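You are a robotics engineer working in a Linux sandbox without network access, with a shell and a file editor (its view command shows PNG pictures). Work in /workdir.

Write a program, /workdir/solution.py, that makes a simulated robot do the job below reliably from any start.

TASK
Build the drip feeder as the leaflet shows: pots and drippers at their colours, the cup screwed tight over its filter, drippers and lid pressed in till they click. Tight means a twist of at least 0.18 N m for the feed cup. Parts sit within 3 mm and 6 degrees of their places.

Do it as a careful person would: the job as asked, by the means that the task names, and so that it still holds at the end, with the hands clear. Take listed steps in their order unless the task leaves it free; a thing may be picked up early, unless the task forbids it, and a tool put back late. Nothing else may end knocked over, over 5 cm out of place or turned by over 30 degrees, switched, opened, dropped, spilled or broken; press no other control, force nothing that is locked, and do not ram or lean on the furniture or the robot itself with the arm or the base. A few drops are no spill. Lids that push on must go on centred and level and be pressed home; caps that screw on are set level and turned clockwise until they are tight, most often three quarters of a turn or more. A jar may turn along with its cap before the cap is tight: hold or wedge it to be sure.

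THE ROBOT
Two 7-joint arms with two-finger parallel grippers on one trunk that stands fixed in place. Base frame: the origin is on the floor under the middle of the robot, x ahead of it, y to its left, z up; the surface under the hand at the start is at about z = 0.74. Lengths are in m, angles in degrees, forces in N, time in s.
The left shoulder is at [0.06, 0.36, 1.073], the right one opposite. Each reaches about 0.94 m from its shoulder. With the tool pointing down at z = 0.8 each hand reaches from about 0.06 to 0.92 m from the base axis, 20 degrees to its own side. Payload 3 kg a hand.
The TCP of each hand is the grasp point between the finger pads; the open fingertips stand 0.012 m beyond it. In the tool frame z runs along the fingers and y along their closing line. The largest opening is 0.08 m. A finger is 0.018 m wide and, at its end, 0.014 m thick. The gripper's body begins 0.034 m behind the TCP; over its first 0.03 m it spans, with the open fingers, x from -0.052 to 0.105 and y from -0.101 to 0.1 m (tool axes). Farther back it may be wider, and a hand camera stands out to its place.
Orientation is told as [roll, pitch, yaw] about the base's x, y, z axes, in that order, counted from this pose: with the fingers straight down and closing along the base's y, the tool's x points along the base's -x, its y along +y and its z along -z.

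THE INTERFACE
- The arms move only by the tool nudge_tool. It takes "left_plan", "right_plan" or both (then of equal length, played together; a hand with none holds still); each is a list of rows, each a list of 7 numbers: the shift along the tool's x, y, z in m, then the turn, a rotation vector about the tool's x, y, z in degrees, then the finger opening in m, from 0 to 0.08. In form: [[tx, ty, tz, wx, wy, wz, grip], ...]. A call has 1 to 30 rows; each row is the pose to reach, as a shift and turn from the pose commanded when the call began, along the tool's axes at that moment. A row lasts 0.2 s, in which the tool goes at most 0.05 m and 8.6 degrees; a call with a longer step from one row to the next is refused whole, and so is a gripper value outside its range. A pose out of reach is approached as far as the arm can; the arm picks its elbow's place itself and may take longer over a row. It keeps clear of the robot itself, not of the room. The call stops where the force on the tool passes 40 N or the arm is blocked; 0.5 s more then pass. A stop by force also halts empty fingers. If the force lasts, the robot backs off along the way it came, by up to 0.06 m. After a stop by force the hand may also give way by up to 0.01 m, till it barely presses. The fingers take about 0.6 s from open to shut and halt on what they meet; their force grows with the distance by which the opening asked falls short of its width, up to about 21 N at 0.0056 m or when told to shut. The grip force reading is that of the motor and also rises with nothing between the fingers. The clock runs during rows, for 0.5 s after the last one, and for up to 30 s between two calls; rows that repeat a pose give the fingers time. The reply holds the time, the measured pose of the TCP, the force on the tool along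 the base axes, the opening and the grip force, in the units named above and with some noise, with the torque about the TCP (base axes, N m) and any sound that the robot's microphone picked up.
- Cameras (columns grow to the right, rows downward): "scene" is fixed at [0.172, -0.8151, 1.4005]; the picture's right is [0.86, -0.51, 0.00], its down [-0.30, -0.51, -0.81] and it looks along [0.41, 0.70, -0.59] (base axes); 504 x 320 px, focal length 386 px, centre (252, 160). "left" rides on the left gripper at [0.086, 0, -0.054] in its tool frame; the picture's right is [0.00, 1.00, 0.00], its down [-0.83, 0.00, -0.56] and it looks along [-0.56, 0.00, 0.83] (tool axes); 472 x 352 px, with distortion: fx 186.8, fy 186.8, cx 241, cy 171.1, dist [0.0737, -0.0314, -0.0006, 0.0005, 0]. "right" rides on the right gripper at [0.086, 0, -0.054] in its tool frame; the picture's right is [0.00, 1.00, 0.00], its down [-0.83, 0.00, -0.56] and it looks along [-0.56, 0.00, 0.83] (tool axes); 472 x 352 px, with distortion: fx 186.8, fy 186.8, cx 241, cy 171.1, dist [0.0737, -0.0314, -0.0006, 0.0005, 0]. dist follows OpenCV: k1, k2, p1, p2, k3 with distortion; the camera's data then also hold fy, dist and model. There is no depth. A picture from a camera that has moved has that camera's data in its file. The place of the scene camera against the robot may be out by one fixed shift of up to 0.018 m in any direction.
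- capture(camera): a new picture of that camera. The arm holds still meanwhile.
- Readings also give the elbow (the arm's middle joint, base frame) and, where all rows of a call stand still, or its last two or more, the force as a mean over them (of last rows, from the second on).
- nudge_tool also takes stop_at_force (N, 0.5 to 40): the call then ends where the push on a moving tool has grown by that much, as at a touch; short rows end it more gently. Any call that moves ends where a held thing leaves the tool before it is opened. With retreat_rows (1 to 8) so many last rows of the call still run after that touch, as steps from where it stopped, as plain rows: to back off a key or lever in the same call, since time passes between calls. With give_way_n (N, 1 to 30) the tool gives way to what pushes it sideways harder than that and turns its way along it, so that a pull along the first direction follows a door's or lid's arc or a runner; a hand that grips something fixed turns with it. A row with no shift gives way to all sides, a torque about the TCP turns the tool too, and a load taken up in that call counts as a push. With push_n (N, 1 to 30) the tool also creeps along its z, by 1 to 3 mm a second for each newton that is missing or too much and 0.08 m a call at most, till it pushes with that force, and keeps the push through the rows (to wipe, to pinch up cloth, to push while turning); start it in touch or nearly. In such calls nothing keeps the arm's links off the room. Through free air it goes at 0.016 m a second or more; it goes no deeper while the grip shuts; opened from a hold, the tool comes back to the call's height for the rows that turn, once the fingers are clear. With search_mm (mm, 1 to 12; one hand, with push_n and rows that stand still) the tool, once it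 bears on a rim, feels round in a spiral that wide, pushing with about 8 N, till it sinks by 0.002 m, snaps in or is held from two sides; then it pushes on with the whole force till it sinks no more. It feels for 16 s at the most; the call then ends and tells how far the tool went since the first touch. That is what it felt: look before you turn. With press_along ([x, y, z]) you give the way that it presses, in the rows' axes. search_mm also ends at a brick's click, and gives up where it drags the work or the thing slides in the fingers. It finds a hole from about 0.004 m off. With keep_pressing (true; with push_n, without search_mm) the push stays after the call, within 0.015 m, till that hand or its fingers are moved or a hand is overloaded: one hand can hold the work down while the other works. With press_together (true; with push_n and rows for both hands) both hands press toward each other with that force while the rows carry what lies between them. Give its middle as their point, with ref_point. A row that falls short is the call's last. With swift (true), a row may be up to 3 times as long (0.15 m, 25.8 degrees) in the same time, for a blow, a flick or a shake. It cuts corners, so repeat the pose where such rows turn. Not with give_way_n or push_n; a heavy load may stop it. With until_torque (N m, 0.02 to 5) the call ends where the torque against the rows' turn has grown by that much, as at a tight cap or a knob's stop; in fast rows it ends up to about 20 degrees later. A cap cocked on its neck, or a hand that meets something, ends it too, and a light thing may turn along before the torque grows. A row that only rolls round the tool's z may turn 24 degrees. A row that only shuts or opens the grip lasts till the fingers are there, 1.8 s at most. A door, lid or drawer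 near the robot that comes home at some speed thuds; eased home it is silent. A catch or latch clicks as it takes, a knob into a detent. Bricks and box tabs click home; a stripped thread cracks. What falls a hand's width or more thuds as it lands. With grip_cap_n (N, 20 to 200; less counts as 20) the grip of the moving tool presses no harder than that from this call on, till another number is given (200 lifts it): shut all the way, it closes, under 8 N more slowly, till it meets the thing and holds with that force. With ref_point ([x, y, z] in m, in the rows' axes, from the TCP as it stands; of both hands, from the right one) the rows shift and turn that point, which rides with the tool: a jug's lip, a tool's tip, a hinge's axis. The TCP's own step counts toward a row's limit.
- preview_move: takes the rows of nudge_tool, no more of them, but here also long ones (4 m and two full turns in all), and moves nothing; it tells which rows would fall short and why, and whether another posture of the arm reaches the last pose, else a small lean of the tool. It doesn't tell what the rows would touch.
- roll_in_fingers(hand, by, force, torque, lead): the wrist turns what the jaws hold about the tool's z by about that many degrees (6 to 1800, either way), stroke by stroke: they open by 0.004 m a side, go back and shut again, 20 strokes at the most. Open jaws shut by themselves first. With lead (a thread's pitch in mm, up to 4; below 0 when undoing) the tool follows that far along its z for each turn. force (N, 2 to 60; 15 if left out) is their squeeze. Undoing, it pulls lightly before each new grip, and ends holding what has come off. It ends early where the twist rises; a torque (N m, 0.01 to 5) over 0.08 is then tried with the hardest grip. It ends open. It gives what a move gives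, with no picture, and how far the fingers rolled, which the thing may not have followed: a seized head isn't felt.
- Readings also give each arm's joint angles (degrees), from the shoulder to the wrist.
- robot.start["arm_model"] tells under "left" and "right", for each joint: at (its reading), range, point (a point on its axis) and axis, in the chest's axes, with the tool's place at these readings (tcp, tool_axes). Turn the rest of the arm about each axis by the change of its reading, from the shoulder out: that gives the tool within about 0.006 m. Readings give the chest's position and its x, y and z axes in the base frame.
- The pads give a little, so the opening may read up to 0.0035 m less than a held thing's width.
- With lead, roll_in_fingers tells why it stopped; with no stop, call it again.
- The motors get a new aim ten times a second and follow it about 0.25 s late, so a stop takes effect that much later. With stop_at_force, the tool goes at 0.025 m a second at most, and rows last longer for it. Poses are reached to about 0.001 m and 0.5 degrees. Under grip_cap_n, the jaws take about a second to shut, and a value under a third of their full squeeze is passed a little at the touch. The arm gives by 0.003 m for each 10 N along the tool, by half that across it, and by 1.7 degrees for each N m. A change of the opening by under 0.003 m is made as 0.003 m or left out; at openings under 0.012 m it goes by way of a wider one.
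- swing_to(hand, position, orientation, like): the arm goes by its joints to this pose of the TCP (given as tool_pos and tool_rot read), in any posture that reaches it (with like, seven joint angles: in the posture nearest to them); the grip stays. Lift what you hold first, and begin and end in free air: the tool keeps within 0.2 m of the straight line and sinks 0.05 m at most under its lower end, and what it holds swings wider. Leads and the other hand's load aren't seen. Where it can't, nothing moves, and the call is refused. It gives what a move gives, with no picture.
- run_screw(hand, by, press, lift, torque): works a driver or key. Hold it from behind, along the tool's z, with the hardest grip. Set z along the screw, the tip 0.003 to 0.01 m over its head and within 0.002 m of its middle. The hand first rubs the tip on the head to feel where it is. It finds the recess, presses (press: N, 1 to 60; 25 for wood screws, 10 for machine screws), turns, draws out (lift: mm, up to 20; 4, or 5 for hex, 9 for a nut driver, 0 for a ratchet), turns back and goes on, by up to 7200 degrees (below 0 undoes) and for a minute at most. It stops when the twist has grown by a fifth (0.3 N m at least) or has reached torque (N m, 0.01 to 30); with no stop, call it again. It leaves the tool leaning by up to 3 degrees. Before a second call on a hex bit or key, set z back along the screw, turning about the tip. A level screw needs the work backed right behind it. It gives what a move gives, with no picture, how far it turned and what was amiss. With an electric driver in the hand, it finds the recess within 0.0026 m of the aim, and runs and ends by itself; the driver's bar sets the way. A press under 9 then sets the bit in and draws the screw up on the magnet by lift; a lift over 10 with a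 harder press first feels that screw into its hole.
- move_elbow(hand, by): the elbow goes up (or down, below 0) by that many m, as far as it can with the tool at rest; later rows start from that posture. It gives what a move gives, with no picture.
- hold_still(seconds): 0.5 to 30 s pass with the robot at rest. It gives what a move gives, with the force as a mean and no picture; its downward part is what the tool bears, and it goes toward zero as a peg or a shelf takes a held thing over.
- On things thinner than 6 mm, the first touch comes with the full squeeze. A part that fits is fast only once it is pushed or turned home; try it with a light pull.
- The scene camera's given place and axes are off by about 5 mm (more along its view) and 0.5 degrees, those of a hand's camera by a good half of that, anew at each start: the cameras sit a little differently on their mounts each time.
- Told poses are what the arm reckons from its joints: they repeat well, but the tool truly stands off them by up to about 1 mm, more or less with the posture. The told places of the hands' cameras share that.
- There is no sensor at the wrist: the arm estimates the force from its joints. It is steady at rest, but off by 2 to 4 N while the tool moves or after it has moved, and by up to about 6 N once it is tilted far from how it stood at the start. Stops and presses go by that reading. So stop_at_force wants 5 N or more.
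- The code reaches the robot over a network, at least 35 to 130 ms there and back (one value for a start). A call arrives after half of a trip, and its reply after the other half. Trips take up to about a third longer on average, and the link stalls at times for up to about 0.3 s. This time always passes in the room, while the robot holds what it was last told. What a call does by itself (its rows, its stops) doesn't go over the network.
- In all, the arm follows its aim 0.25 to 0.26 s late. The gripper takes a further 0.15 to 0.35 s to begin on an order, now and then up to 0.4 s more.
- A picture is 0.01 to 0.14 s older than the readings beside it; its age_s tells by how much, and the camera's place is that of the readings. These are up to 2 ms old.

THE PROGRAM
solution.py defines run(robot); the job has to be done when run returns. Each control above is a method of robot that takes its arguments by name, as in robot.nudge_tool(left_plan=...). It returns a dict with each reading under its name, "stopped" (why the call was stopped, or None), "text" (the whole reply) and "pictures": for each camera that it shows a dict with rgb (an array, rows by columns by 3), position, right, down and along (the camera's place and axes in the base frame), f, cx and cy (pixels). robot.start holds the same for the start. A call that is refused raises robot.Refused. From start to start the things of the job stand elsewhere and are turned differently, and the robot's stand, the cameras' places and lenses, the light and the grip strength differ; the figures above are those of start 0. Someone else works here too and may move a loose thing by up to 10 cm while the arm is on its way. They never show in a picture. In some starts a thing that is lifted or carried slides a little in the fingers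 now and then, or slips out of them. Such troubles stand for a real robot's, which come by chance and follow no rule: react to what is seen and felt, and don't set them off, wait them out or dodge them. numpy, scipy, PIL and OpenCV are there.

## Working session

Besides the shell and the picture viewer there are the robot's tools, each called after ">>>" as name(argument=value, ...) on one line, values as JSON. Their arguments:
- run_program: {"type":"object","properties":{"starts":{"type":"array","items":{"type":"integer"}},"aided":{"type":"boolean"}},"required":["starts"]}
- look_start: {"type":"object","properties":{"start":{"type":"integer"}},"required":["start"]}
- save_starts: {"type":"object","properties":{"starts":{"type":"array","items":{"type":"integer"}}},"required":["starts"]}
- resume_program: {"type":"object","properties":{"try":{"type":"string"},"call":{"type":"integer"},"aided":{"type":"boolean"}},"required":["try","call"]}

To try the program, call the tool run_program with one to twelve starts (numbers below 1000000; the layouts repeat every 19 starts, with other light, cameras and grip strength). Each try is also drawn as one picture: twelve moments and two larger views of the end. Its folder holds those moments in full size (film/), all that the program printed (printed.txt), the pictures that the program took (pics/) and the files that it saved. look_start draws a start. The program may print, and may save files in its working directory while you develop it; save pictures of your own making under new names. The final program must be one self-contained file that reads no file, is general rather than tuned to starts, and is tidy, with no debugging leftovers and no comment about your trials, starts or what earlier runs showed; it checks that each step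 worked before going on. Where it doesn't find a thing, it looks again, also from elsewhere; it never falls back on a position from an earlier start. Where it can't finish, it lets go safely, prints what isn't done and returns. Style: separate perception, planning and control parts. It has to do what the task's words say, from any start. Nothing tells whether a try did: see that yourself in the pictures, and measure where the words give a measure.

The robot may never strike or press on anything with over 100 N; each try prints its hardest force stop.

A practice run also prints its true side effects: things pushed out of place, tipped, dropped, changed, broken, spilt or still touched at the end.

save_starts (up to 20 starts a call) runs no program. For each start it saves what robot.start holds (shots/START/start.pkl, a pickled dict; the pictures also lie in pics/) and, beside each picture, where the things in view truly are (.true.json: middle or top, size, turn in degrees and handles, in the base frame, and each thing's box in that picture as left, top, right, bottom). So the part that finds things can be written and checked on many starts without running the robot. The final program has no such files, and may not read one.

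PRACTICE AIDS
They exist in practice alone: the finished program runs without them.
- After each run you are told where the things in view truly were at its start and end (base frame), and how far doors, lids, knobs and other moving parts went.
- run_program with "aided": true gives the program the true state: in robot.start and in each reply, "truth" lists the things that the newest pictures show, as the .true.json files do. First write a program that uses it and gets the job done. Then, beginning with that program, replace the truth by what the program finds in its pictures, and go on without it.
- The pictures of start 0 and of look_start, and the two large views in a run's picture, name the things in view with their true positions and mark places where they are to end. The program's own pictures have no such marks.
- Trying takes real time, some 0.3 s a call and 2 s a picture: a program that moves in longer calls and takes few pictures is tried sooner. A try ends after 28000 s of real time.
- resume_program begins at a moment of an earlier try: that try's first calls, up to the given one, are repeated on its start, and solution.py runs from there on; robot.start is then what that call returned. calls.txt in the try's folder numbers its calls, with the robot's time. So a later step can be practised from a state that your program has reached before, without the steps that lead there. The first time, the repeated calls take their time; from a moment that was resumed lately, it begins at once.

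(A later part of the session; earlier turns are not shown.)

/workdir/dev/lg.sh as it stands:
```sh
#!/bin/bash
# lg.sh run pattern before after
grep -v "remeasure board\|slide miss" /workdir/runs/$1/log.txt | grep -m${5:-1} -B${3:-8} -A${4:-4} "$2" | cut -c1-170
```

>>> run_program(starts=[42,46,47,49,53,54,39,41,45,48,50,55], aided=true)

```text
start 42: the simulator could not run this start; take another

start 46: the program did not end by itself; ended at 410 s after 276 calls; force stops 0; side effects: none; picture: runs/020_start46/film.png
truly, at the start (base frame, m): red seedling pot middle [0.598, -0.32, 0.787], turned 38.0 degrees; green seedling pot middle [0.525, 0.119, 0.787], turned 18.0 degrees; yellow seedling pot middle [0.488, 0.235, 0.778], turned -22.0 degrees; blue feed rail middle [0.753, -0.1, 0.766], turned -90.0 degrees; feed filter middle [0.64, 0.2, 0.764], turned -90.0 degrees; red dripper middle [0.64, 0.12, 0.773], turned -90.0 degrees; green dripper middle [0.573, -0.38, 0.757], turned 44.0 degrees; yellow dripper middle [0.682, -0.304, 0.757], turned 51.0 degrees; feed cup middle [0.672, -0.417, 0.794], turned 79.0 degrees; orange cup lid middle [0.708, 0.153, 0.763], turned 109.0 degrees; feeder stand middle [0.607, -0.1, 0.807], turned -90.0 degrees; feeder board middle [0.66, -0.1, 0.756], turned -90.0 degrees; muslin middle [0.597, -0.693, 0.757], its own corners [[0.703, -0.629, 0.741], [0.662, -0.735, 0.741], [0.624, -0.835, 0.761], [0.45, -0.622, 0.741]], 38% lying open
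truly, at the end (base frame, m): red seedling pot middle [0.582, -0.014, 0.795], turned 16.0 degrees; green seedling pot middle [0.582, -0.1, 0.795], turned -12.0 degrees; yellow seedling pot middle [0.583, -0.186, 0.795], turned -174.0 degrees; blue feed rail middle [0.631, -0.1, 0.87], turned -90.0 degrees; feed filter middle [0.64, 0.2, 0.764], turned -90.0 degrees; red dripper middle [0.598, -0.015, 0.87], turned 148.0 degrees; green dripper middle [0.573, -0.381, 0.757], turned 45.0 degrees; yellow dripper middle [0.682, -0.304, 0.757], turned 51.0 degrees; feed cup middle [0.383, 0.152, 0.785], turned -10.0 degrees; orange cup lid middle [0.708, 0.153, 0.763], turned 109.0 degrees; feeder stand middle [0.607, -0.1, 0.807], turned -90.0 degrees; feeder board middle [0.66, -0.1, 0.756], turned -90.0 degrees
green dripper: there is no room for the hand

start 47: the program ran to its end; ended at 917 s after 525 calls; force stops 0; side effects: none; picture: runs/020_start47/film.png
truly, at the start (base frame, m): red seedling pot middle [0.413, -0.215, 0.778], turned 89.0 degrees; green seedling pot middle [0.56, 0.12, 0.787], turned -90.0 degrees; yellow seedling pot middle [0.601, 0.295, 0.778], turned 65.0 degrees; blue feed rail middle [0.753, -0.1, 0.766], turned -90.0 degrees; feed filter middle [0.645, 0.189, 0.764], turned 25.0 degrees; red dripper middle [0.63, 0.102, 0.757], turned -120.0 degrees; green dripper middle [0.551, -0.463, 0.753], turned 43.0 degrees; yellow dripper middle [0.64, -0.32, 0.773], turned -90.0 degrees; feed cup middle [0.644, -0.516, 0.785], turned 95.0 degrees; orange cup lid middle [0.727, 0.151, 0.763], turned -117.0 degrees; feeder stand middle [0.607, -0.1, 0.807], turned -90.0 degrees; feeder board middle [0.66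, -0.1, 0.756], turned -90.0 degrees
truly, at the end (base frame, m): red seedling pot middle [0.583, -0.015, 0.795], turned -105.0 degrees; green seedling pot middle [0.584, -0.1, 0.795], turned -121.0 degrees; yellow seedling pot middle [0.583, -0.185, 0.795], turned 166.0 degrees; blue feed rail middle [0.631, -0.1, 0.87], turned -90.0 degrees; red dripper middle [0.598, -0.015, 0.87], turned -49.0 degrees; green dripper middle [0.598, -0.1, 0.87], turned -70.0 degrees; yellow dripper middle [0.598, -0.185, 0.87], turned -81.0 degrees; feed cup middle [0.657, -0.1, 0.92], turned -37.0 degrees; orange cup lid middle [0.656, -0.1, 0.972], turned 22.0 degrees; muslin middle [0.597, -0.693, 0.757], its own corners [[0.703, -0.629, 0.741], [0.662, -0.735, 0.741], [0.624, -0.835, 0.761], [0.45, -0.622, 0.741]], 38% lying open

start 49: the program ran to its end; ended at 926 s after 523 calls; force stops 0; side effects: none; picture: runs/020_start49/film.png
truly, at the start (base frame, m): red seedling pot middle [0.45, -0.344, 0.765], turned -100.0 degrees; green seedling pot middle [0.56, 0.12, 0.787], turned -90.0 degrees; yellow seedling pot middle [0.436, 0.218, 0.765], turned -77.0 degrees; blue feed rail middle [0.791, -0.229, 0.766], turned -112.0 degrees; feed filter middle [0.628, 0.238, 0.764], turned 83.0 degrees; red dripper middle [0.622, 0.144, 0.757], turned 123.0 degrees; green dripper middle [0.459, -0.427, 0.748], turned 62.0 degrees; yellow dripper middle [0.629, -0.338, 0.77], turned 92.0 degrees; feed cup middle [0.672, -0.493, 0.785], turned -150.0 degrees; orange cup lid middle [0.704, 0.145, 0.763], turned -172.0 degrees; feeder stand middle [0.607, -0.1, 0.807], turned -90.0 degrees; feeder board middle [0.66, -0.1, 0.756], turned -90.0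 degrees
truly, at the end (base frame, m): red seedling pot middle [0.582, -0.014, 0.795], turned 139.0 degrees; green seedling pot middle [0.583, -0.099, 0.795], turned -33.0 degrees; yellow seedling pot middle [0.582, -0.184, 0.795], turned 127.0 degrees; blue feed rail middle [0.631, -0.099, 0.87], turned -90.0 degrees; red dripper middle [0.598, -0.014, 0.87], turned -66.0 degrees; green dripper middle [0.598, -0.099, 0.87], turned -110.0 degrees; yellow dripper middle [0.598, -0.184, 0.87], turned -170.0 degrees; feed cup middle [0.657, -0.099, 0.92], turned 79.0 degrees; orange cup lid middle [0.656, -0.099, 0.972], turned -38.0 degrees; muslin middle [0.597, -0.693, 0.757], its own corners [[0.703, -0.629, 0.741], [0.662, -0.735, 0.741], [0.624, -0.835, 0.761], [0.45, -0.622, 0.741]], 38% lying open

start 53: the program ran to its end; ended at 824 s after 529 calls; force stops 0; side effects: drip dripper yellow on the floor; picture: runs/020_start53/film.png
truly, at the start (base frame, m): red seedling pot middle [0.638, -0.303, 0.778], turned -46.0 degrees; green seedling pot middle [0.638, 0.074, 0.778], turned -137.0 degrees; yellow seedling pot middle [0.593, 0.159, 0.765], turned 91.0 degrees; blue feed rail middle [0.903, -0.15, 0.766], turned -90.0 degrees; feed filter middle [0.816, 0.171, 0.764], turned -50.0 degrees; red dripper middle [0.815, 0.111, 0.757], turned -93.0 degrees; green dripper middle [0.608, -0.447, 0.748], turned 76.0 degrees; yellow dripper middle [0.824, -0.358, 0.757], turned -155.0 degrees; feed cup middle [0.81, -0.431, 0.794], turned -37.0 degrees; orange cup lid middle [0.912, 0.114, 0.763], turned 85.0 degrees; feeder stand middle [0.757, -0.15, 0.807], turned -90.0 degrees
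truly, at the end (base frame, m): red seedling pot middle [0.732, -0.066, 0.795], turned -103.0 degrees; green seedling pot middle [0.733, -0.15, 0.795], turned -33.0 degrees; yellow seedling pot middle [0.733, -0.234, 0.795], turned -124.0 degrees; blue feed rail middle [0.781, -0.15, 0.87], turned -90.0 degrees; feed filter middle [0.816, 0.171, 0.764], turned -50.0 degrees; red dripper middle [0.748, -0.065, 0.87], turned 19.0 degrees; green dripper middle [0.748, -0.15, 0.87], turned -146.0 degrees; yellow dripper middle [0.087, -0.819, 0.008], turned 109.0 degrees; feed cup middle [0.81, -0.431, 0.794], turned -37.0 degrees; orange cup lid middle [0.912, 0.114, 0.763], turned 85.0 degrees
red pot: it is no longer where it was
yellow dripper: it slipped out of the fingers
yellow dripper: no grasp was found for it
yellow dripper: no grasp was found for it
yellow dripper: no grasp was found for it
yellow dripper: no grasp was found for it
yellow dripper: no grasp was found for it
yellow dripper: no grasp was found for it
yellow dripper: no grasp was found for it
yellow dripper: no grasp was found for it
yellow dripper: no grasp was found for it
yellow dripper: no grasp was found for it
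yellow dripper: no grasp was found for it
yellow dripper: no grasp was found for it
yellow dripper: no grasp was found for it
the yellow dripper could not be fitted; not done: yellow dripper, filter, cup, lid

start 54: the program ran to its end; ended at 997 s after 540 calls; force stops 0; side effects: none; picture: runs/020_start54/film.png
truly, at the start (base frame, m): red seedling pot middle [0.561, -0.336, 0.778], turned -35.0 degrees; green seedling pot middle [0.543, 0.112, 0.765], turned 129.0 degrees; yellow seedling pot middle [0.56, 0.262, 0.778], turned 109.0 degrees; blue feed rail middle [0.853, -0.1, 0.766], turned -90.0 degrees; feed filter middle [0.763, 0.314, 0.755], turned 141.0 degrees; red dripper middle [0.74, 0.12, 0.773], turned -90.0 degrees; green dripper middle [0.7, -0.386, 0.757], turned -93.0 degrees; yellow dripper middle [0.76, -0.346, 0.757], turned 165.0 degrees; feed cup middle [0.774, -0.442, 0.794], turned 72.0 degrees; orange cup lid middle [0.824, 0.175, 0.763], turned 167.0 degrees; feeder stand middle [0.706, -0.1, 0.807], turned -90.0 degrees; feeder board middle [0.76, -0.1, 0.756], turned -90.0 degrees; feeder leaflet middle [1.031, 0.103, 0.873], turned -89.0 degrees
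truly, at the end (base frame, m): red seedling pot middle [0.683, -0.016, 0.795], turned -101.0 degrees; green seedling pot middle [0.682, -0.099, 0.795], turned 48.0 degrees; yellow seedling pot middle [0.682, -0.184, 0.795], turned -54.0 degrees; blue feed rail middle [0.731, -0.1, 0.87], turned -90.0 degrees; red dripper middle [0.698, -0.015, 0.87], turned -69.0 degrees; green dripper middle [0.698, -0.1, 0.87], turned 42.0 degrees; yellow dripper middle [0.698, -0.185, 0.87], turned 37.0 degrees; feed cup middle [0.757, -0.1, 0.92], turned -60.0 degrees; orange cup lid middle [0.756, -0.1, 0.972], turned 123.0 degrees
rail: there is no room for the hand

start 39: the program ran to its end; ended at 973 s after 548 calls; force stops 0; side effects: none; picture: runs/020_start39/film.png
truly, at the start (base frame, m): red seedling pot middle [0.531, -0.328, 0.787], turned -34.0 degrees; green seedling pot middle [0.56, 0.12, 0.787], turned -90.0 degrees; yellow seedling pot middle [0.528, 0.244, 0.787], turned 144.0 degrees; blue feed rail middle [0.753, -0.1, 0.766], turned -90.0 degrees; feed filter middle [0.624, 0.242, 0.764], turned -36.0 degrees; red dripper middle [0.686, 0.181, 0.757], turned 3.0 degrees; green dripper middle [0.471, -0.414, 0.748], turned 176.0 degrees; yellow dripper middle [0.677, -0.339, 0.757], turned 80.0 degrees; feed cup middle [0.617, -0.451, 0.794], turned -61.0 degrees; orange cup lid middle [0.741, 0.149, 0.763], turned -91.0 degrees; feeder stand middle [0.607, -0.1, 0.807], turned -90.0 degrees; feeder board middle [0.66, -0.1, 0.756], turned -90.0 degrees
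truly, at the end (base frame, m): red seedling pot middle [0.583, -0.016, 0.795], turned -94.0 degrees; green seedling pot middle [0.583, -0.099, 0.795], turned -105.0 degrees; yellow seedling pot middle [0.582, -0.184, 0.795], turned -6.0 degrees; blue feed rail middle [0.631, -0.1, 0.87], turned -90.0 degrees; red dripper middle [0.598, -0.015, 0.87], turned -71.0 degrees; green dripper middle [0.598, -0.1, 0.87], turned -125.0 degrees; yellow dripper middle [0.598, -0.185, 0.87], turned -79.0 degrees; feed cup middle [0.657, -0.1, 0.92], turned 167.0 degrees; orange cup lid middle [0.656, -0.1, 0.972], turned 46.0 degrees; muslin middle [0.597, -0.693, 0.757], its own corners [[0.703, -0.629, 0.741], [0.662, -0.735, 0.741], [0.624, -0.835, 0.761], [0.45, -0.622, 0.741]], 38% lying open
red dripper: the grasp failed, 8 mm short and 0 mm wide
red dripper: the grasp failed, 5 mm short and 0 mm wide
red dripper: the grasp failed, 5 mm short and 0 mm wide
red dripper: the grasp failed, 5 mm short and 0 mm wide
red dripper: the grasp failed, 4 mm short and 0 mm wide
red dripper: the grasp failed, 9 mm short and 0 mm wide

start 41: the simulator could not run this start; take another

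start 45: the program ran to its end; ended at 1010 s after 578 calls; force stops 0; side effects: none; picture: runs/020_start45/film.png
truly, at the start (base frame, m): red seedling pot middle [0.638, -0.224, 0.787], turned -76.0 degrees; green seedling pot middle [0.66, 0.22, 0.787], turned -90.0 degrees; yellow seedling pot middle [0.556, 0.35, 0.778], turned 35.0 degrees; blue feed rail middle [0.853, 0.0, 0.766], turned -90.0 degrees; feed filter middle [0.73, 0.338, 0.764], turned -85.0 degrees; red dripper middle [0.733, 0.191, 0.757], turned -112.0 degrees; green dripper middle [0.569, -0.336, 0.748], turned 113.0 degrees; yellow dripper middle [0.73, -0.189, 0.757], turned -108.0 degrees; feed cup middle [0.778, -0.296, 0.794], turned 134.0 degrees; orange cup lid middle [0.844, 0.283, 0.763], turned 97.0 degrees; feeder stand middle [0.706, 0.0, 0.807], turned -90.0 degrees
truly, at the end (base frame, m): red seedling pot middle [0.681, 0.085, 0.795], turned 28.0 degrees; green seedling pot middle [0.682, 0.001, 0.795], turned -104.0 degrees; yellow seedling pot middle [0.682, -0.084, 0.795], turned 95.0 degrees; blue feed rail middle [0.731, 0.0, 0.87], turned -90.0 degrees; red dripper middle [0.698, 0.085, 0.87], turned -17.0 degrees; green dripper middle [0.698, 0.0, 0.87], turned -166.0 degrees; yellow dripper middle [0.698, -0.085, 0.87], turned -168.0 degrees; feed cup middle [0.757, 0.0, 0.92], turned -12.0 degrees; orange cup lid middle [0.756, 0.0, 0.972], turned -6.0 degrees
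red pot: the grasp failed, -0 mm short and 0 mm wide
red pot: it is no longer where it was

start 48: the simulator could not run this start; take another

start 50: the program ran to its end; ended at 933 s after 528 calls; force stops 0; side effects: none; picture: runs/020_start50/film.png
truly, at the start (base frame, m): red seedling pot middle [0.61, -0.32, 0.787], turned -90.0 degrees; green seedling pot middle [0.568, 0.122, 0.787], turned -130.0 degrees; yellow seedling pot middle [0.61, 0.2, 0.787], turned -90.0 degrees; blue feed rail middle [0.803, -0.1, 0.766], turned -90.0 degrees; feed filter middle [0.673, 0.306, 0.755], turned 148.0 degrees; red dripper middle [0.735, 0.108, 0.757], turned 169.0 degrees; green dripper middle [0.524, -0.378, 0.748], turned 47.0 degrees; yellow dripper middle [0.69, -0.32, 0.773], turned -90.0 degrees; feed cup middle [0.715, -0.519, 0.785], turned 174.0 degrees; orange cup lid middle [0.805, 0.107, 0.763], turned 42.0 degrees; feeder stand middle [0.657, -0.1, 0.807], turned -90.0 degrees; feeder board middle [0.71, -0.1, 0.756], turned -90.0 degrees; muslin middle [0.647, -0.693, 0.757], its own corners [[0.753, -0.629, 0.741], [0.712, -0.735, 0.741], [0.674, -0.835, 0.761], [0.5, -0.622, 0.741]], 38% lying open
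truly, at the end (base frame, m): red seedling pot middle [0.631, -0.015, 0.795], turned -180.0 degrees; green seedling pot middle [0.631, -0.101, 0.795], turned 78.0 degrees; yellow seedling pot middle [0.632, -0.186, 0.795], turned 140.0 degrees; blue feed rail middle [0.68, -0.1, 0.87], turned -90.0 degrees; red dripper middle [0.647, -0.015, 0.87], turned -53.0 degrees; green dripper middle [0.647, -0.1, 0.87], turned -109.0 degrees; yellow dripper middle [0.647, -0.185, 0.87], turned -76.0 degrees; feed cup middle [0.706, -0.1, 0.92], turned 178.0 degrees; orange cup lid middle [0.705, -0.1, 0.972], turned -29.0 degrees
red dripper: the grasp failed, 3 mm short and 0 mm wide
green dripper: the rail is not seen where it was
green dripper: the rail is not seen where it was
green dripper: the rail is not seen where it was
the red dripper is not seen in its seat at the end

start 55: the simulator could not run this start; take another
```

```bash
cd /workdir/runs; ls -d 020*; for s in 42 41 48 55 46; do echo == $s; ls 020_start$s | grep -v fit_ | tr '\n' ' '; tail -4 020_start$s/log.txt | cut -c1-200; tail -3 020_start$s/printed.txt; done; free -m; grep -h END 020*/log.txt 019*/log.txt; df -h /workdir | tail -1
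```

```text
020_start39
020_start41
020_start42
020_start45
020_start46
020_start47
020_start48
020_start49
020_start50
020_start53
020_start54
020_start55
== 42
log.txt pics printed.txt solution.py [423 685s]       slide miss [0.2,-0.2,1.3] [-0.07,0.18,0.01] 7.0
[425 689s]       slide miss [-0.4,0.0,0.1] [0.0,-0.0,-0.0]
[426 690s]       slide miss [0.1,0.2,-0.4] [0.0,-0.0,-0.0]
[428 692s]   settle cup 0.7 0.0 [-0.4,-0.4,-0.2] ERR[0.8,-0.2,-0.1] tilt 0.1/0
red pot: it is no longer where it was
red dripper: there is no room for the hand
== 41
log.txt pics printed.txt solution.py [395 662s]   remeasure board True 0.93 0.98 [0.4,-0.1,0.2] [-0.0,0.0,-0.0] [812.6,-101.2,749.1]
[395 662s]   settle yellow dripper 0.85 0.0 [0.3,0.1,0.0] ERR[1.3,-0.6,0.5] tilt 77.0/77
[404 674s]  search cup 0.67 [0.807,-0.442,0.794] 0 ERR[0.7,-0.3,-0.4] tilt 0.1/0
[404 674s] PRINT yellow dripper: the cup beside it is no longer where it was
yellow dripper: the cup beside it is no longer where it was
yellow dripper: the cup beside it is no longer where it was
yellow dripper: the cup beside it is no longer where it was
== 48
log.txt pics printed.txt solution.py [308 470s]   held yellow dripper shares [0.65,0.67] d [0.2,0.1,-0.2] [-0.1,-0.3,-0.0] ERR[-1.6,-0.2,-1.1] tilt 1.4/0
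[308 470s]   remeasure rail True 0.77 0.42 [-0.2,-0.2,0.2] [0.2,0.1,-0.0] ERR[-1.9,-1.4,0.2] tilt 0.9/1
[309 471s]       slide miss [-0.1,-0.1,-0.0] [0.2,0.12,0.03]
[310 474s]     nudge 7.0 [0.6476, -0.188, 0.904] [1.5, 1.8, 0.7] 0.0211 stopped in row 12 (right hand): TOUCH
== 55
log.txt pics printed.txt solution.py [300 447s] PRINT green dripper: no grasp was found for it
[309 458s]  search green dripper None
[313 464s]  search green dripper None
[317 469s]  search green dripper None
green dripper: it slipped out of the fingers
green dripper: no grasp was found for it
green dripper: no grasp was found for it
== 46
calls.txt film film.png log.txt pics printed.txt solution.py [271 404s]       slide miss [0.8,0.1,1.6] [-0.1,0.14,0.42] 7.0
[273 407s]       slide miss [-0.4,-0.2,-1.5] [-0.0,-0.0,0.1]
[274 409s]       slide miss [-0.2,-0.1,-0.3] [0.0,-0.0,-0.0]
[276 410s]   settle cup 0.65 0.0 [1.7,1.8,-0.6] ERR[1.1,1.1,-0.3] tilt 0.0/0
green dripper: there is no room for the hand
               total        used        free      shared  buff/cache   available
Mem:            3984         358        3122          13         729        3626
Swap:              0           0           0
[548 973s] END real 2139 cpu 177
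[578 1010s] END real 2232 cpu 171
[525 917s] END real 1997 cpu 140
[523 926s] END real 2061 cpu 154
[528 933s] END real 2079 cpu 148
[529 824s] END real 1878 cpu 190
[540 997s] END real 2131 cpu 149
[553 824s] END real 737 cpu 63
[559 938s] END real 822 cpu 89
[339 516s] END real 482 cpu 51
[528 838s] END real 700 cpu 67
[582 944s] END real 810 cpu 88
[277 409s] END real 384 cpu 50
[297 525s] END real 622 cpu 192
[306 418s] END real 449 cpu 71
[581 943s] END real 821 cpu 73
[532 824s] END real 728 cpu 68
[272 378s] END real 348 cpu 38
[396 609s] END real 539 cpu 58
/dev/vda        252G  3.0G   79G   4% /
```

```bash
cd /workdir/dev; ./lg.sh 020_start46 "no room" 32 12; echo; ./lg.sh 020_start53 "left the tool" 14 14; echo; ./lg.sh 020_start39 "grasp failed" 7 30
```

```text
[130 188s]   settle yellow pot 0.86 0.0 [2.0,-0.0,-1.1] ERR[1.2,0.2,-0.4] tilt 0.0/0
[133 191s]   settle yellow pot 0.76 0.0 [0.2,0.3,0.2] ERR[1.4,0.5,-0.2] tilt 0.0/0
[144 208s]   held yellow pot shares [0.93,0.92] d [-1.1,-0.1,-1.4] [-0.2,-0.4,0.0] ERR[0.3,-0.9,1.1] tilt 0.7/0
[144 208s]   remeasure stand True 0.84 0.6 [4.3,1.3,0.3] [-0.0,0.1,-0.1] [599.3,-100.2,773.5]
[147 211s]   held yellow pot shares [0.84,0.83] d [0.4,-0.2,-0.4] [0.1,0.0,0.0] ERR[0.6,-1.6,1.1] tilt 0.5/0
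[147 211s]   remeasure stand True 0.96 0.53 [-0.3,-0.4,0.2] [0.1,0.0,0.0] [599.0,-100.6,773.7]
[151 216s]     nudge 7.0 [0.5829, -0.1862, 0.8224] [1.6, -0.2, 0.2] 0.0533 stopped in row 6 (right hand): TOUCH
[158 228s]   seated yellow pot True 0.57 0.07 [0.9,0.3,0.0] 0.1 ERR[0.0,-0.8,0.2] tilt 0.3/0
[158 228s] PRINT fitted the yellow pot
[158 228s] PLAN rail right c0.0 tilt0 lean0 w16/30 final=True 2.4s
[165 238s]   settle rail 0.77 0.0 [3.5,1.5,0.5] ERR[2.2,1.0,0.8] tilt 0.1/0
[168 241s]   settle rail 0.67 0.0 [0.0,-0.0,0.0] ERR[2.2,0.9,0.8] tilt 0.1/0
[178 255s]   held rail shares [0.58,0.59] d [-2.0,0.4,0.7] [-0.0,-0.8,-0.1] ERR[2.1,0.1,0.6] tilt 0.5/1
[178 255s]   remeasure stand True 0.83 0.28 [-0.6,1.4,-0.4] [-0.1,0.1,-0.0] [598.4,-99.2,773.3]
[181 257s]   held rail shares [0.62,0.63] d [-0.2,0.1,0.1] [0.0,-0.1,-0.0] ERR[2.9,0.5,-0.0] tilt 0.8/2
[181 257s]   remeasure stand True 0.81 0.31 [1.2,0.1,0.0] [-0.1,0.2,-0.1] [599.6,-99.1,773.3]
[185 263s]     nudge 7.0 [0.6292, -0.0998, 0.8854] [-0.2, 0.4, 0.2] 0.0148 stopped in row 6 (right hand): TOUCH
[192 273s]   seated rail True 0.73 0.83 [0.1,0.4,-0.1] 0.2 ERR[1.9,0.5,0.7] tilt 0.7/1
[192 273s] PRINT fitted the rail
[192 273s] PLAN red dripper left c0.9 tilt0 lean0 w21/35 final=True 7.3s
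[201 290s]   settle red dripper 0.95 0.0 [0.6,0.3,0.1] ERR[-0.9,0.7,-0.3] tilt 0.0/0
[204 292s]   settle red dripper 0.91 0.0 [0.0,0.1,0.0] ERR[-0.8,0.8,-0.3] tilt 0.0/0
[214 308s]   held red dripper shares [0.8,0.84] d [-0.5,-0.6,-0.3] [1.2,0.0,-0.0] ERR[-1.3,-2.4,-0.1] tilt 0.9/2
[214 308s]   remeasure rail True 0.88 0.62 [-4.5,-1.2,-0.6] [0.2,0.1,-0.0] ERR[-2.6,-0.9,0.1] tilt 0.7/1
[217 310s]   held red dripper shares [0.82,0.85] d [0.1,-0.2,-0.1] [0.8,0.2,-0.0] ERR[-1.9,-2.4,-0.6] tilt 0.7/1
[217 310s]   remeasure rail True 0.85 0.55 [0.3,-0.5,-0.4] [0.1,0.0,0.1] ERR[-2.4,-1.3,-0.3] tilt 0.7/1
[228 328s]   remeasure rail True 0.79 0.73 [-1.6,0.9,-0.0] [-0.2,-0.1,-0.1] ERR[-4.0,-0.4,-0.3] tilt 0.7/1
[233 338s]     nudge 28.0 [0.5944, -0.016, 0.9063] [-7.2, 5.3, 25.2] 0.0 heard: snap
[239 345s]   seated red dripper True 0.79 0.08 [1.1,-0.4,0.1] 0.1 ERR[-3.7,-0.3,-0.5] tilt 0.7/1
[239 345s] PRINT fitted the red dripper
[239 345s] PLAN green dripper right c9.5 tilt15 lean80 w21/27 final=False 6.6s
[248 363s]   settle green dripper 0.71 0.0 [-0.1,0.4,-0.7] ERR[0.4,1.3,0.2] tilt 77.0/77
[248 363s] PRINT green dripper: there is no room for the hand
[248 363s] PLAN green dripper NONE 0.3s
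[248 363s] PLAN cup right c0.3 tilt0 lean0 w58/72 final=False 13.1s
[254 376s]   settle cup 0.77 0.0 [0.2,0.2,-0.2] ERR[0.8,0.4,-0.6] tilt 0.1/0
[257 379s]   settle cup 0.73 0.0 [0.1,-0.1,-0.3] ERR[0.9,0.3,-0.9] tilt 0.1/0
[268 399s]   held cup shares [0.46,0.48] d [-0.1,-0.2,-1.1] [0.1,-0.9,-0.0] ERR[1.1,1.5,-0.0] tilt 1.1/0
[276 410s]   settle cup 0.65 0.0 [1.7,1.8,-0.6] ERR[1.1,1.1,-0.3] tilt 0.0/0

[269 374s]   settle green dripper 0.88 0.0 [0.9,0.6,0.2] ERR[0.3,-0.7,0.4] tilt 77.0/77
[272 377s]   settle green dripper 0.82 0.0 [0.1,-0.1,0.1] ERR[0.4,-0.7,0.4] tilt 77.0/77
[282 393s]   held green dripper shares [0.74,0.74] d [-0.4,-0.3,1.5] [0.1,-0.4,-0.1] ERR[-3.2,0.5,-0.2] tilt 1.1/1
[282 393s]   remeasure rail True 0.7 0.37 [-1.1,-1.6,0.1] [0.4,0.3,-0.3] ERR[-1.8,-1.8,0.3] tilt 0.6/1
[285 397s]   held green dripper shares [0.69,0.43] d [0.8,0.0,0.9] [-0.1,-0.1,0.2] ERR[-2.9,0.4,0.1] tilt 0.4/1
[285 397s]   remeasure rail True 0.55 0.36 [0.1,0.7,-0.1] [0.1,-0.5,0.2] ERR[-1.8,-1.0,0.5] tilt 1.1/1
[289 403s]     nudge 7.0 [0.7488, -0.1543, 0.9171] [1.9, 0.7, 1.0] 0.0205 stopped in row 9 (right hand): TOUCH
[298 419s]   remeasure rail True 0.92 0.89 [1.2,0.7,-0.6] [-0.3,-0.0,0.2] ERR[-0.7,-0.1,-0.1] tilt 1.0/1
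[303 430s]     nudge 28.0 [0.7467, -0.1504, 0.9063] [-6.8, -3.6, 21.3] 0.0 heard: snap
[309 437s]   seated green dripper True 0.7 0.07 [-0.7,0.2,0.0] 0.3 ERR[-0.6,-0.1,-1.0] tilt 1.0/1
[309 437s] PRINT fitted the green dripper
[309 437s] PLAN yellow dripper right c8.4 tilt3 lean80 w21/35 final=False 6.8s
[315 450s]   settle yellow dripper 0.76 0.0 [0.8,-1.2,-0.5] ERR[0.7,-1.9,0.2] tilt 77.0/77
[318 452s]   settle yellow dripper 0.61 0.0 [0.1,-0.3,0.2] ERR[0.7,-2.2,0.4] tilt 77.0/77
[326 470s]     swing [0.6122, -0.4592, 0.9281] [0.6, 0.6, -0.4] 0.0 heard: thud stopped (right hand): the held thing left the tool
[326 470s]   NOSWING right it slipped out of the fingers [-13.0,13.0,3.0,126.0,-3.0,40.0,-105.0] [-13.0,5.0,1.0,138.0,-3.0,34.0,-145.0]
[326 470s] PRINT yellow dripper: it slipped out of the fingers
[327 473s]     swing [0.6083, -0.458, 0.9551] [0.5, 0.8, 0.2] 0.0 heard: thud, thud, thud, thud
[335 481s]  search yellow dripper 0.53 [0.728,-0.169,0.781] 77 ERR[640.6,650.1,773.4] tilt 77.0/77
[335 481s] PLAN yellow dripper NONE 0.9s
[335 481s] SWEEP yellow dripper None 1.6s
[335 481s] PRINT yellow dripper: no grasp was found for it
[343 494s]  search yellow dripper 0.57 [0.716,-0.218,0.779] 96 ERR[628.5,601.4,770.5] tilt 96.3/77
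[343 494s] PLAN yellow dripper NONE 0.6s
[343 494s] SWEEP yellow dripper None 1.6s
[343 494s] PRINT yellow dripper: no grasp was found for it
[351 507s]  search yellow dripper 0.56 [0.716,-0.251,0.779] 105 ERR[628.5,568.2,770.8] tilt 104.6/77
[351 507s] PLAN yellow dripper NONE 0.7s
[351 507s] SWEEP yellow dripper None 0.1s

[193 264s]   seated rail True 0.71 0.8 [-0.2,0.0,-0.0] 0.2 ERR[-1.8,-0.2,0.7] tilt 0.9/1
[193 264s] PRINT fitted the rail
[193 264s] PLAN red dripper left c6.6 tilt37 lean40 w21/27 final=True 4.4s
[202 281s]   settle red dripper 0.91 0.0 [-1.4,1.0,0.3] ERR[0.0,0.9,0.9] tilt 77.0/77
[206 284s]   settle red dripper 0.86 0.0 [0.3,0.4,0.3] ERR[0.3,1.2,1.2] tilt 77.0/77
[208 288s]     nudge 8.0 [0.6873, 0.1621, 0.775] [-3.6, -0.9, -1.0] 0.0348 stopped in row 10 (left hand): TOUCH
[209 290s]     nudge 13.0 [0.6864, 0.162, 0.7746] [-5.7, -0.3, 2.1] 0.0346 stopped in row 7 (left hand): TOUCH
[209 290s] PRINT red dripper: the grasp failed, 8 mm short and 0 mm wide
[211 294s] PLAN red dripper left c6.1 tilt17 lean60 w21/35 final=True 3.7s
[215 300s]   settle red dripper 0.84 0.0 [0.0,0.1,-0.5] ERR[0.4,1.3,0.7] tilt 77.0/77
[218 303s]   settle red dripper 0.8 0.0 [-0.1,0.1,-0.1] ERR[0.2,1.4,0.6] tilt 77.0/77
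[220 307s]     nudge 8.0 [0.6867, 0.1675, 0.7741] [-1.5, 0.2, -0.6] 0.0348 stopped in row 10 (left hand): TOUCH
[221 309s]     nudge 13.0 [0.6869, 0.1665, 0.7737] [-2.0, -0.1, 0.1] 0.0346 stopped in row 8 (left hand): TOUCH
[221 309s] PRINT red dripper: the grasp failed, 5 mm short and 0 mm wide
[223 312s] PLAN red dripper left c6.8 tilt17 lean60 w21/27 final=True 3.7s
[228 320s]   settle red dripper 0.83 0.0 [-0.0,0.0,0.1] ERR[0.2,1.4,0.7] tilt 77.0/77
[232 323s]   settle red dripper 0.78 0.0 [0.2,0.1,0.3] ERR[0.4,1.5,1.0] tilt 77.0/77
[234 327s]     nudge 8.0 [0.6865, 0.1586, 0.7744] [-1.6, 1.0, 0.3] 0.0348 stopped in row 10 (left hand): TOUCH
[235 330s] PRINT red dripper: the grasp failed, 5 mm short and 0 mm wide
[238 334s] PLAN red dripper left c6.6 tilt3 lean80 w21/35 final=False 9.9s
[242 343s]   settle red dripper 0.8 0.0 [-0.0,-0.2,-0.7] ERR[0.3,1.3,0.2] tilt 77.0/77
[245 346s]   settle red dripper 0.79 0.0 [0.1,0.3,-0.2] ERR[0.4,1.6,-0.0] tilt 77.0/77
[247 350s]     nudge 8.0 [0.6872, 0.1658, 0.772] [0.2, 0.5, 0.4] 0.0348 stopped in row 10 (left hand): TOUCH
[248 352s] PRINT red dripper: the grasp failed, 5 mm short and 0 mm wide
[251 356s] PLAN red dripper left c7.4 tilt3 lean80 w21/35 final=False 8.4s
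[255 369s]   settle red dripper 0.93 0.0 [2.2,-1.0,0.6] ERR[2.6,1.6,0.6] tilt 77.0/77
[259 373s]   settle red dripper 0.94 0.0 [-0.1,0.0,0.0] ERR[2.6,1.6,0.6] tilt 77.0/77
[261 377s]     nudge 8.0 [0.6898, 0.1647, 0.772] [-2.3, -1.8, -1.3] 0.0266 stopped in row 12 (left hand): TOUCH
[262 379s] PRINT red dripper: the grasp failed, 4 mm short and 0 mm wide
[265 384s] PLAN red dripper left c7.9 tilt37 lean40 w21/27 final=True 43.3s
[271 403s]   settle red dripper 0.88 0.0 [-0.7,0.5,0.2] ERR[-0.1,1.1,0.8] tilt 77.0/77
[274 405s]   settle red dripper 0.85 0.0 [-0.0,0.1,0.8] ERR[-0.2,1.1,1.6] tilt 77.0/77
[276 409s]     nudge 8.0 [0.6882, 0.1535, 0.7749] [-2.6, 0.2, 3.1] 0.0266 stopped in row 9 (left hand): TOUCH
[277 411s]     nudge 13.0 [0.6889, 0.1531, 0.7751] [-3.1, -0.5, 2.1] 0.0266 stopped in row 7 (left hand): TOUCH
[277 411s] PRINT red dripper: the grasp failed, 9 mm short and 0 mm wide
[279 414s] PLAN red dripper left c7.8 tilt16 lean70 w21/35 final=True 7.0s
[284 425s]   settle red dripper 0.87 0.0 [0.1,0.0,-1.3] ERR[-0.1,1.2,0.3] tilt 77.0/77
[287 428s]   settle red dripper 0.87 0.0 [-0.1,0.2,-0.4] ERR[-0.2,1.3,-0.0] tilt 77.0/77
```

```bash
cd /workdir/dev; grep -h "search" ../runs/020_start39/log.txt | head -12 | cut -c1-120; ./lg.sh 020_start55 "left the tool" 6 16;  ./lg.sh 020_start41 "beside it" 6 3; ./lg.sh 020_start50 "rail is not seen" 5 22 | cut -c1-130; sed -n 317,329p ../runs/020_start53/calls.txt
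```

```text
[50 53s]  search rail 0.82 [0.752,-0.099,0.767] 0 ERR[-1.0,1.0,0.6] tilt 0.0/0
[50 53s]  search cup 0.83 [0.617,-0.45,0.794] 0 ERR[0.0,0.7,-0.4] tilt 0.1/0
[50 53s]  search red pot 0.84 [0.532,-0.328,0.788] 0 ERR[0.6,-0.1,0.8] tilt 0.0/0
[50 53s]  search green pot 0.64 [0.56,0.12,0.789] 0 ERR[-0.4,0.1,1.6] tilt 0.0/0
[50 53s]  search yellow pot 0.74 [0.529,0.245,0.787] 0 ERR[0.7,0.6,0.3] tilt 0.0/0
[50 53s]  search lid 0.96 [0.742,0.149,0.763] 0 ERR[1.3,0.2,0.4] tilt 0.0/0
[50 53s]  search red dripper 0.87 [0.687,0.181,0.758] 77 ERR[1.5,-0.1,0.6] tilt 77.0/77
[50 53s]  search green dripper 0.89 [0.471,-0.415,0.748] 77 ERR[0.0,-0.8,0.1] tilt 77.0/77
[50 53s]  search yellow dripper 0.71 [0.676,-0.338,0.757] 77 ERR[-1.0,0.7,0.3] tilt 77.0/77
[50 53s]  search filter 0.83 [0.625,0.242,0.764] 0 ERR[1.2,0.5,-0.2] tilt 0.0/0
[225 344s]     nudge 28.0 [0.5976, -0.0674, 0.9063] [-7.8, 6.3, 22.9] 0.0 heard: snap
[231 351s]   seated red dripper True 0.83 0.09 [0.6,-0.7,0.0] 0.1 ERR[-0.1,-2.1,-0.5] tilt 0.9/1
[231 351s] PRINT fitted the red dripper
[231 351s] PLAN green dripper right c5.0 tilt27 lean50 w21/35 final=True 6.3s
[240 366s]   settle green dripper 0.91 0.0 [-1.5,0.4,-0.6] ERR[-1.4,1.0,0.6] tilt 77.0/77
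[243 369s]   settle green dripper 0.88 0.0 [0.2,0.2,-0.1] ERR[-1.2,1.2,0.5] tilt 77.0/77
[250 382s]     swing [0.5473, -0.3404, 0.9448] [3.3, -1.3, 1.0] 0.0 heard: thud stopped (right hand): the held thing left the tool
[250 382s]   NOSWING right it slipped out of the fingers [-11.0,8.0,5.0,127.0,26.0,64.0,-29.0] [-8.0,18.0,6.0,113.0,26.0,79.0,-54.0]
[250 382s] PRINT green dripper: it slipped out of the fingers
[251 383s]     swing [0.5419, -0.3413, 0.9544] [-0.1, 0.0, 0.6] 0.0 heard: thud
[259 391s]  search green dripper None
[263 396s]  search green dripper None
[267 401s]  search green dripper 0.53 [0.581,-0.16,0.787] 43 ERR[672.8,353.5,778.8] tilt 43.2/77
[267 401s] PLAN green dripper NONE 1.2s
[267 401s] SWEEP green dripper None 0.1s
[267 401s] PRINT green dripper: no grasp was found for it
[275 411s]  search green dripper None
[279 418s]  search green dripper None
[283 423s]  search green dripper None
[287 429s]  search green dripper None
[291 434s]  search green dripper None
[295 439s]  search green dripper None
[300 447s]  search green dripper 0.65 [0.581,-0.158,0.782] 77 ERR[673.3,355.4,773.8] tilt 77.0/77
[272 406s]     nudge 28.0 [0.7476, -0.1007, 0.9067] [-7.0, -3.6, 21.0] 0.0 heard: snap
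[278 413s]   seated green dripper True 0.66 0.07 [-0.4,0.1,0.0] 0.2 ERR[0.0,-1.1,-1.1] tilt 1.0/1
[278 413s] PRINT fitted the green dripper
[278 413s] PLAN yellow dripper right c6.7 tilt3 lean80 w21/35 final=False 7.1s
[283 425s]   settle yellow dripper 0.84 0.0 [0.9,0.3,-0.4] ERR[0.8,-0.1,0.5] tilt 77.0/77
[292 435s]  search cup 0.62 [0.807,-0.442,0.793] 0 ERR[0.7,-0.4,-0.6] tilt 0.0/0
[292 435s] PRINT yellow dripper: the cup beside it is no longer where it was
[292 435s] PLAN yellow dripper right c6.8 tilt3 lean80 w21/35 final=False 6.8s
[297 453s]   settle yellow dripper 0.82 0.0 [0.2,-0.3,0.0] ERR[1.0,-0.4,0.6] tilt 77.0/77
[306 465s]  search cup 0.66 [0.807,-0.442,0.793] 0 ERR[0.8,-0.4,-0.7] tilt 0.0/0
[262 389s] PLAN green dripper right c6.4 tilt37 lean40 w21/27 final=True 40.9s
[271 408s]   settle green dripper 0.88 0.0 [-0.7,0.2,-0.9] ERR[-0.0,-0.3,0.6] tilt 77.0/77
[275 411s]   settle green dripper 0.84 0.0 [-0.2,0.2,0.2] ERR[-0.2,-0.0,0.8] tilt 77.0/77
[286 429s]   held green dripper shares [0.53,0.6] d [-1.0,0.2,1.0] [-0.2,-0.4,0.1] ERR[1.3,0.6,-1.4] tilt 0.8/2
[286 429s]   remeasure rail False 0.36 0.28 [4.6,2.7,-0.4] [-0.3,-0.1,-0.5] ERR[-3.7,-3.3,0.7] tilt 1.0/1
[286 429s] PRINT green dripper: the rail is not seen where it was
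[290 432s]   held green dripper shares [0.58,0.61] d [-0.7,-0.0,0.6] [-0.0,-0.2,0.0] ERR[0.1,1.0,-1.8] tilt 1.0/2
[290 432s]   remeasure rail False 0.29 0.23 [4.3,2.7,-0.2] [-0.4,0.0,-0.7] ERR[-3.7,-3.3,0.7] tilt 1.0/1
[290 432s] PRINT green dripper: the rail is not seen where it was
[296 440s]   held green dripper shares [0.87,0.88] d [0.4,-0.0,-1.0] [0.0,0.2,0.0] ERR[-0.3,-0.3,0.3] tilt 77.2/78
[304 451s]   settle green dripper 0.82 0.0 [0.1,0.0,1.1] ERR[-0.1,-0.3,0.9] tilt 77.0/77
[304 451s] PLAN green dripper right c4.2 tilt37 lean40 w21/35 final=True 623.3s
[308 454s]   settle green dripper 0.81 0.0 [0.1,-0.1,-0.0] ERR[0.0,-0.4,0.9] tilt 77.0/77
[311 458s]   settle green dripper 0.78 0.0 [-0.2,0.3,0.4] ERR[-0.2,-0.1,1.3] tilt 77.0/77
[322 477s]   held green dripper shares [0.68,0.66] d [0.8,-0.3,0.2] [0.1,0.0,0.0] ERR[2.8,0.8,-0.9] tilt 1.3/2
[322 477s]   remeasure rail False 0.36 0.27 [4.4,2.8,-0.4] [-0.3,-0.0,-0.5] ERR[-3.7,-3.3,0.7] tilt 1.0/1
[322 477s] PRINT green dripper: the rail is not seen where it was
[326 481s]   held green dripper shares [0.63,0.63] d [-0.1,-0.0,0.1] [-0.1,-0.0,0.1] ERR[2.5,0.2,-0.5] tilt 0.7/1
[326 481s]   remeasure rail True 0.43 0.29 [4.9,1.8,-0.3] [-0.2,-0.3,-0.5] ERR[1.1,-1.8,0.6] tilt 1.3/1
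[329 485s]   held green dripper shares [0.62,0.64] d [1.5,-0.0,-1.0] [-0.0,0.4,0.0] ERR[4.2,-0.9,-1.3] tilt 1.8/2
[329 485s]   remeasure rail True 0.59 0.5 [0.5,1.6,-1.4] [0.3,0.2,0.5] ERR[1.7,0.0,-0.9] tilt 1.1/1
[333 492s]     nudge 7.0 [0.6508, -0.1021, 0.9186] [0.9, -1.7, 0.8] 0.0207 stopped in row 8 (right hand): TOUCH
[342 512s]   remeasure rail True 0.95 0.93 [-1.2,-0.9,0.6] [-0.1,0.1,0.1] ERR[0.5,-0.8,-0.4] tilt 1.0/1
[346 519s]     nudge 7.0 [0.647, -0.1009, 0.9075] [0.7, -1.2, 0.9] 0.0 stopped in row 7 (right hand): TOUCH
[347 523s]     nudge 28.0 [0.6473, -0.1006, 0.9063] [-6.3, -4.1, 20.0] 0.0 heard: snap
[352 530s]   seated green dripper True 0.87 0.09 [-0.1,0.3,0.1] 0.1 ERR[0.6,-0.9,-1.2] tilt 1.0/1
[352 530s] PRINT fitted the green dripper
[352 530s] PLAN yellow dripper right c0.8 tilt0 lean0 w21/35 final=True 7.2s
317 451.5 s capture
318 452.4 s nudge_tool
319 453.8 s nudge_tool
320 456.8 s nudge_tool
321 458.0 s nudge_tool
322 459.8 s nudge_tool
323 461.6 s nudge_tool
324 463.4 s swing_to
325 466.9 s swing_to
326 469.5 s swing_to
327 473.0 s swing_to
328 473.9 s nudge_tool
329 475.5 s nudge_tool
```

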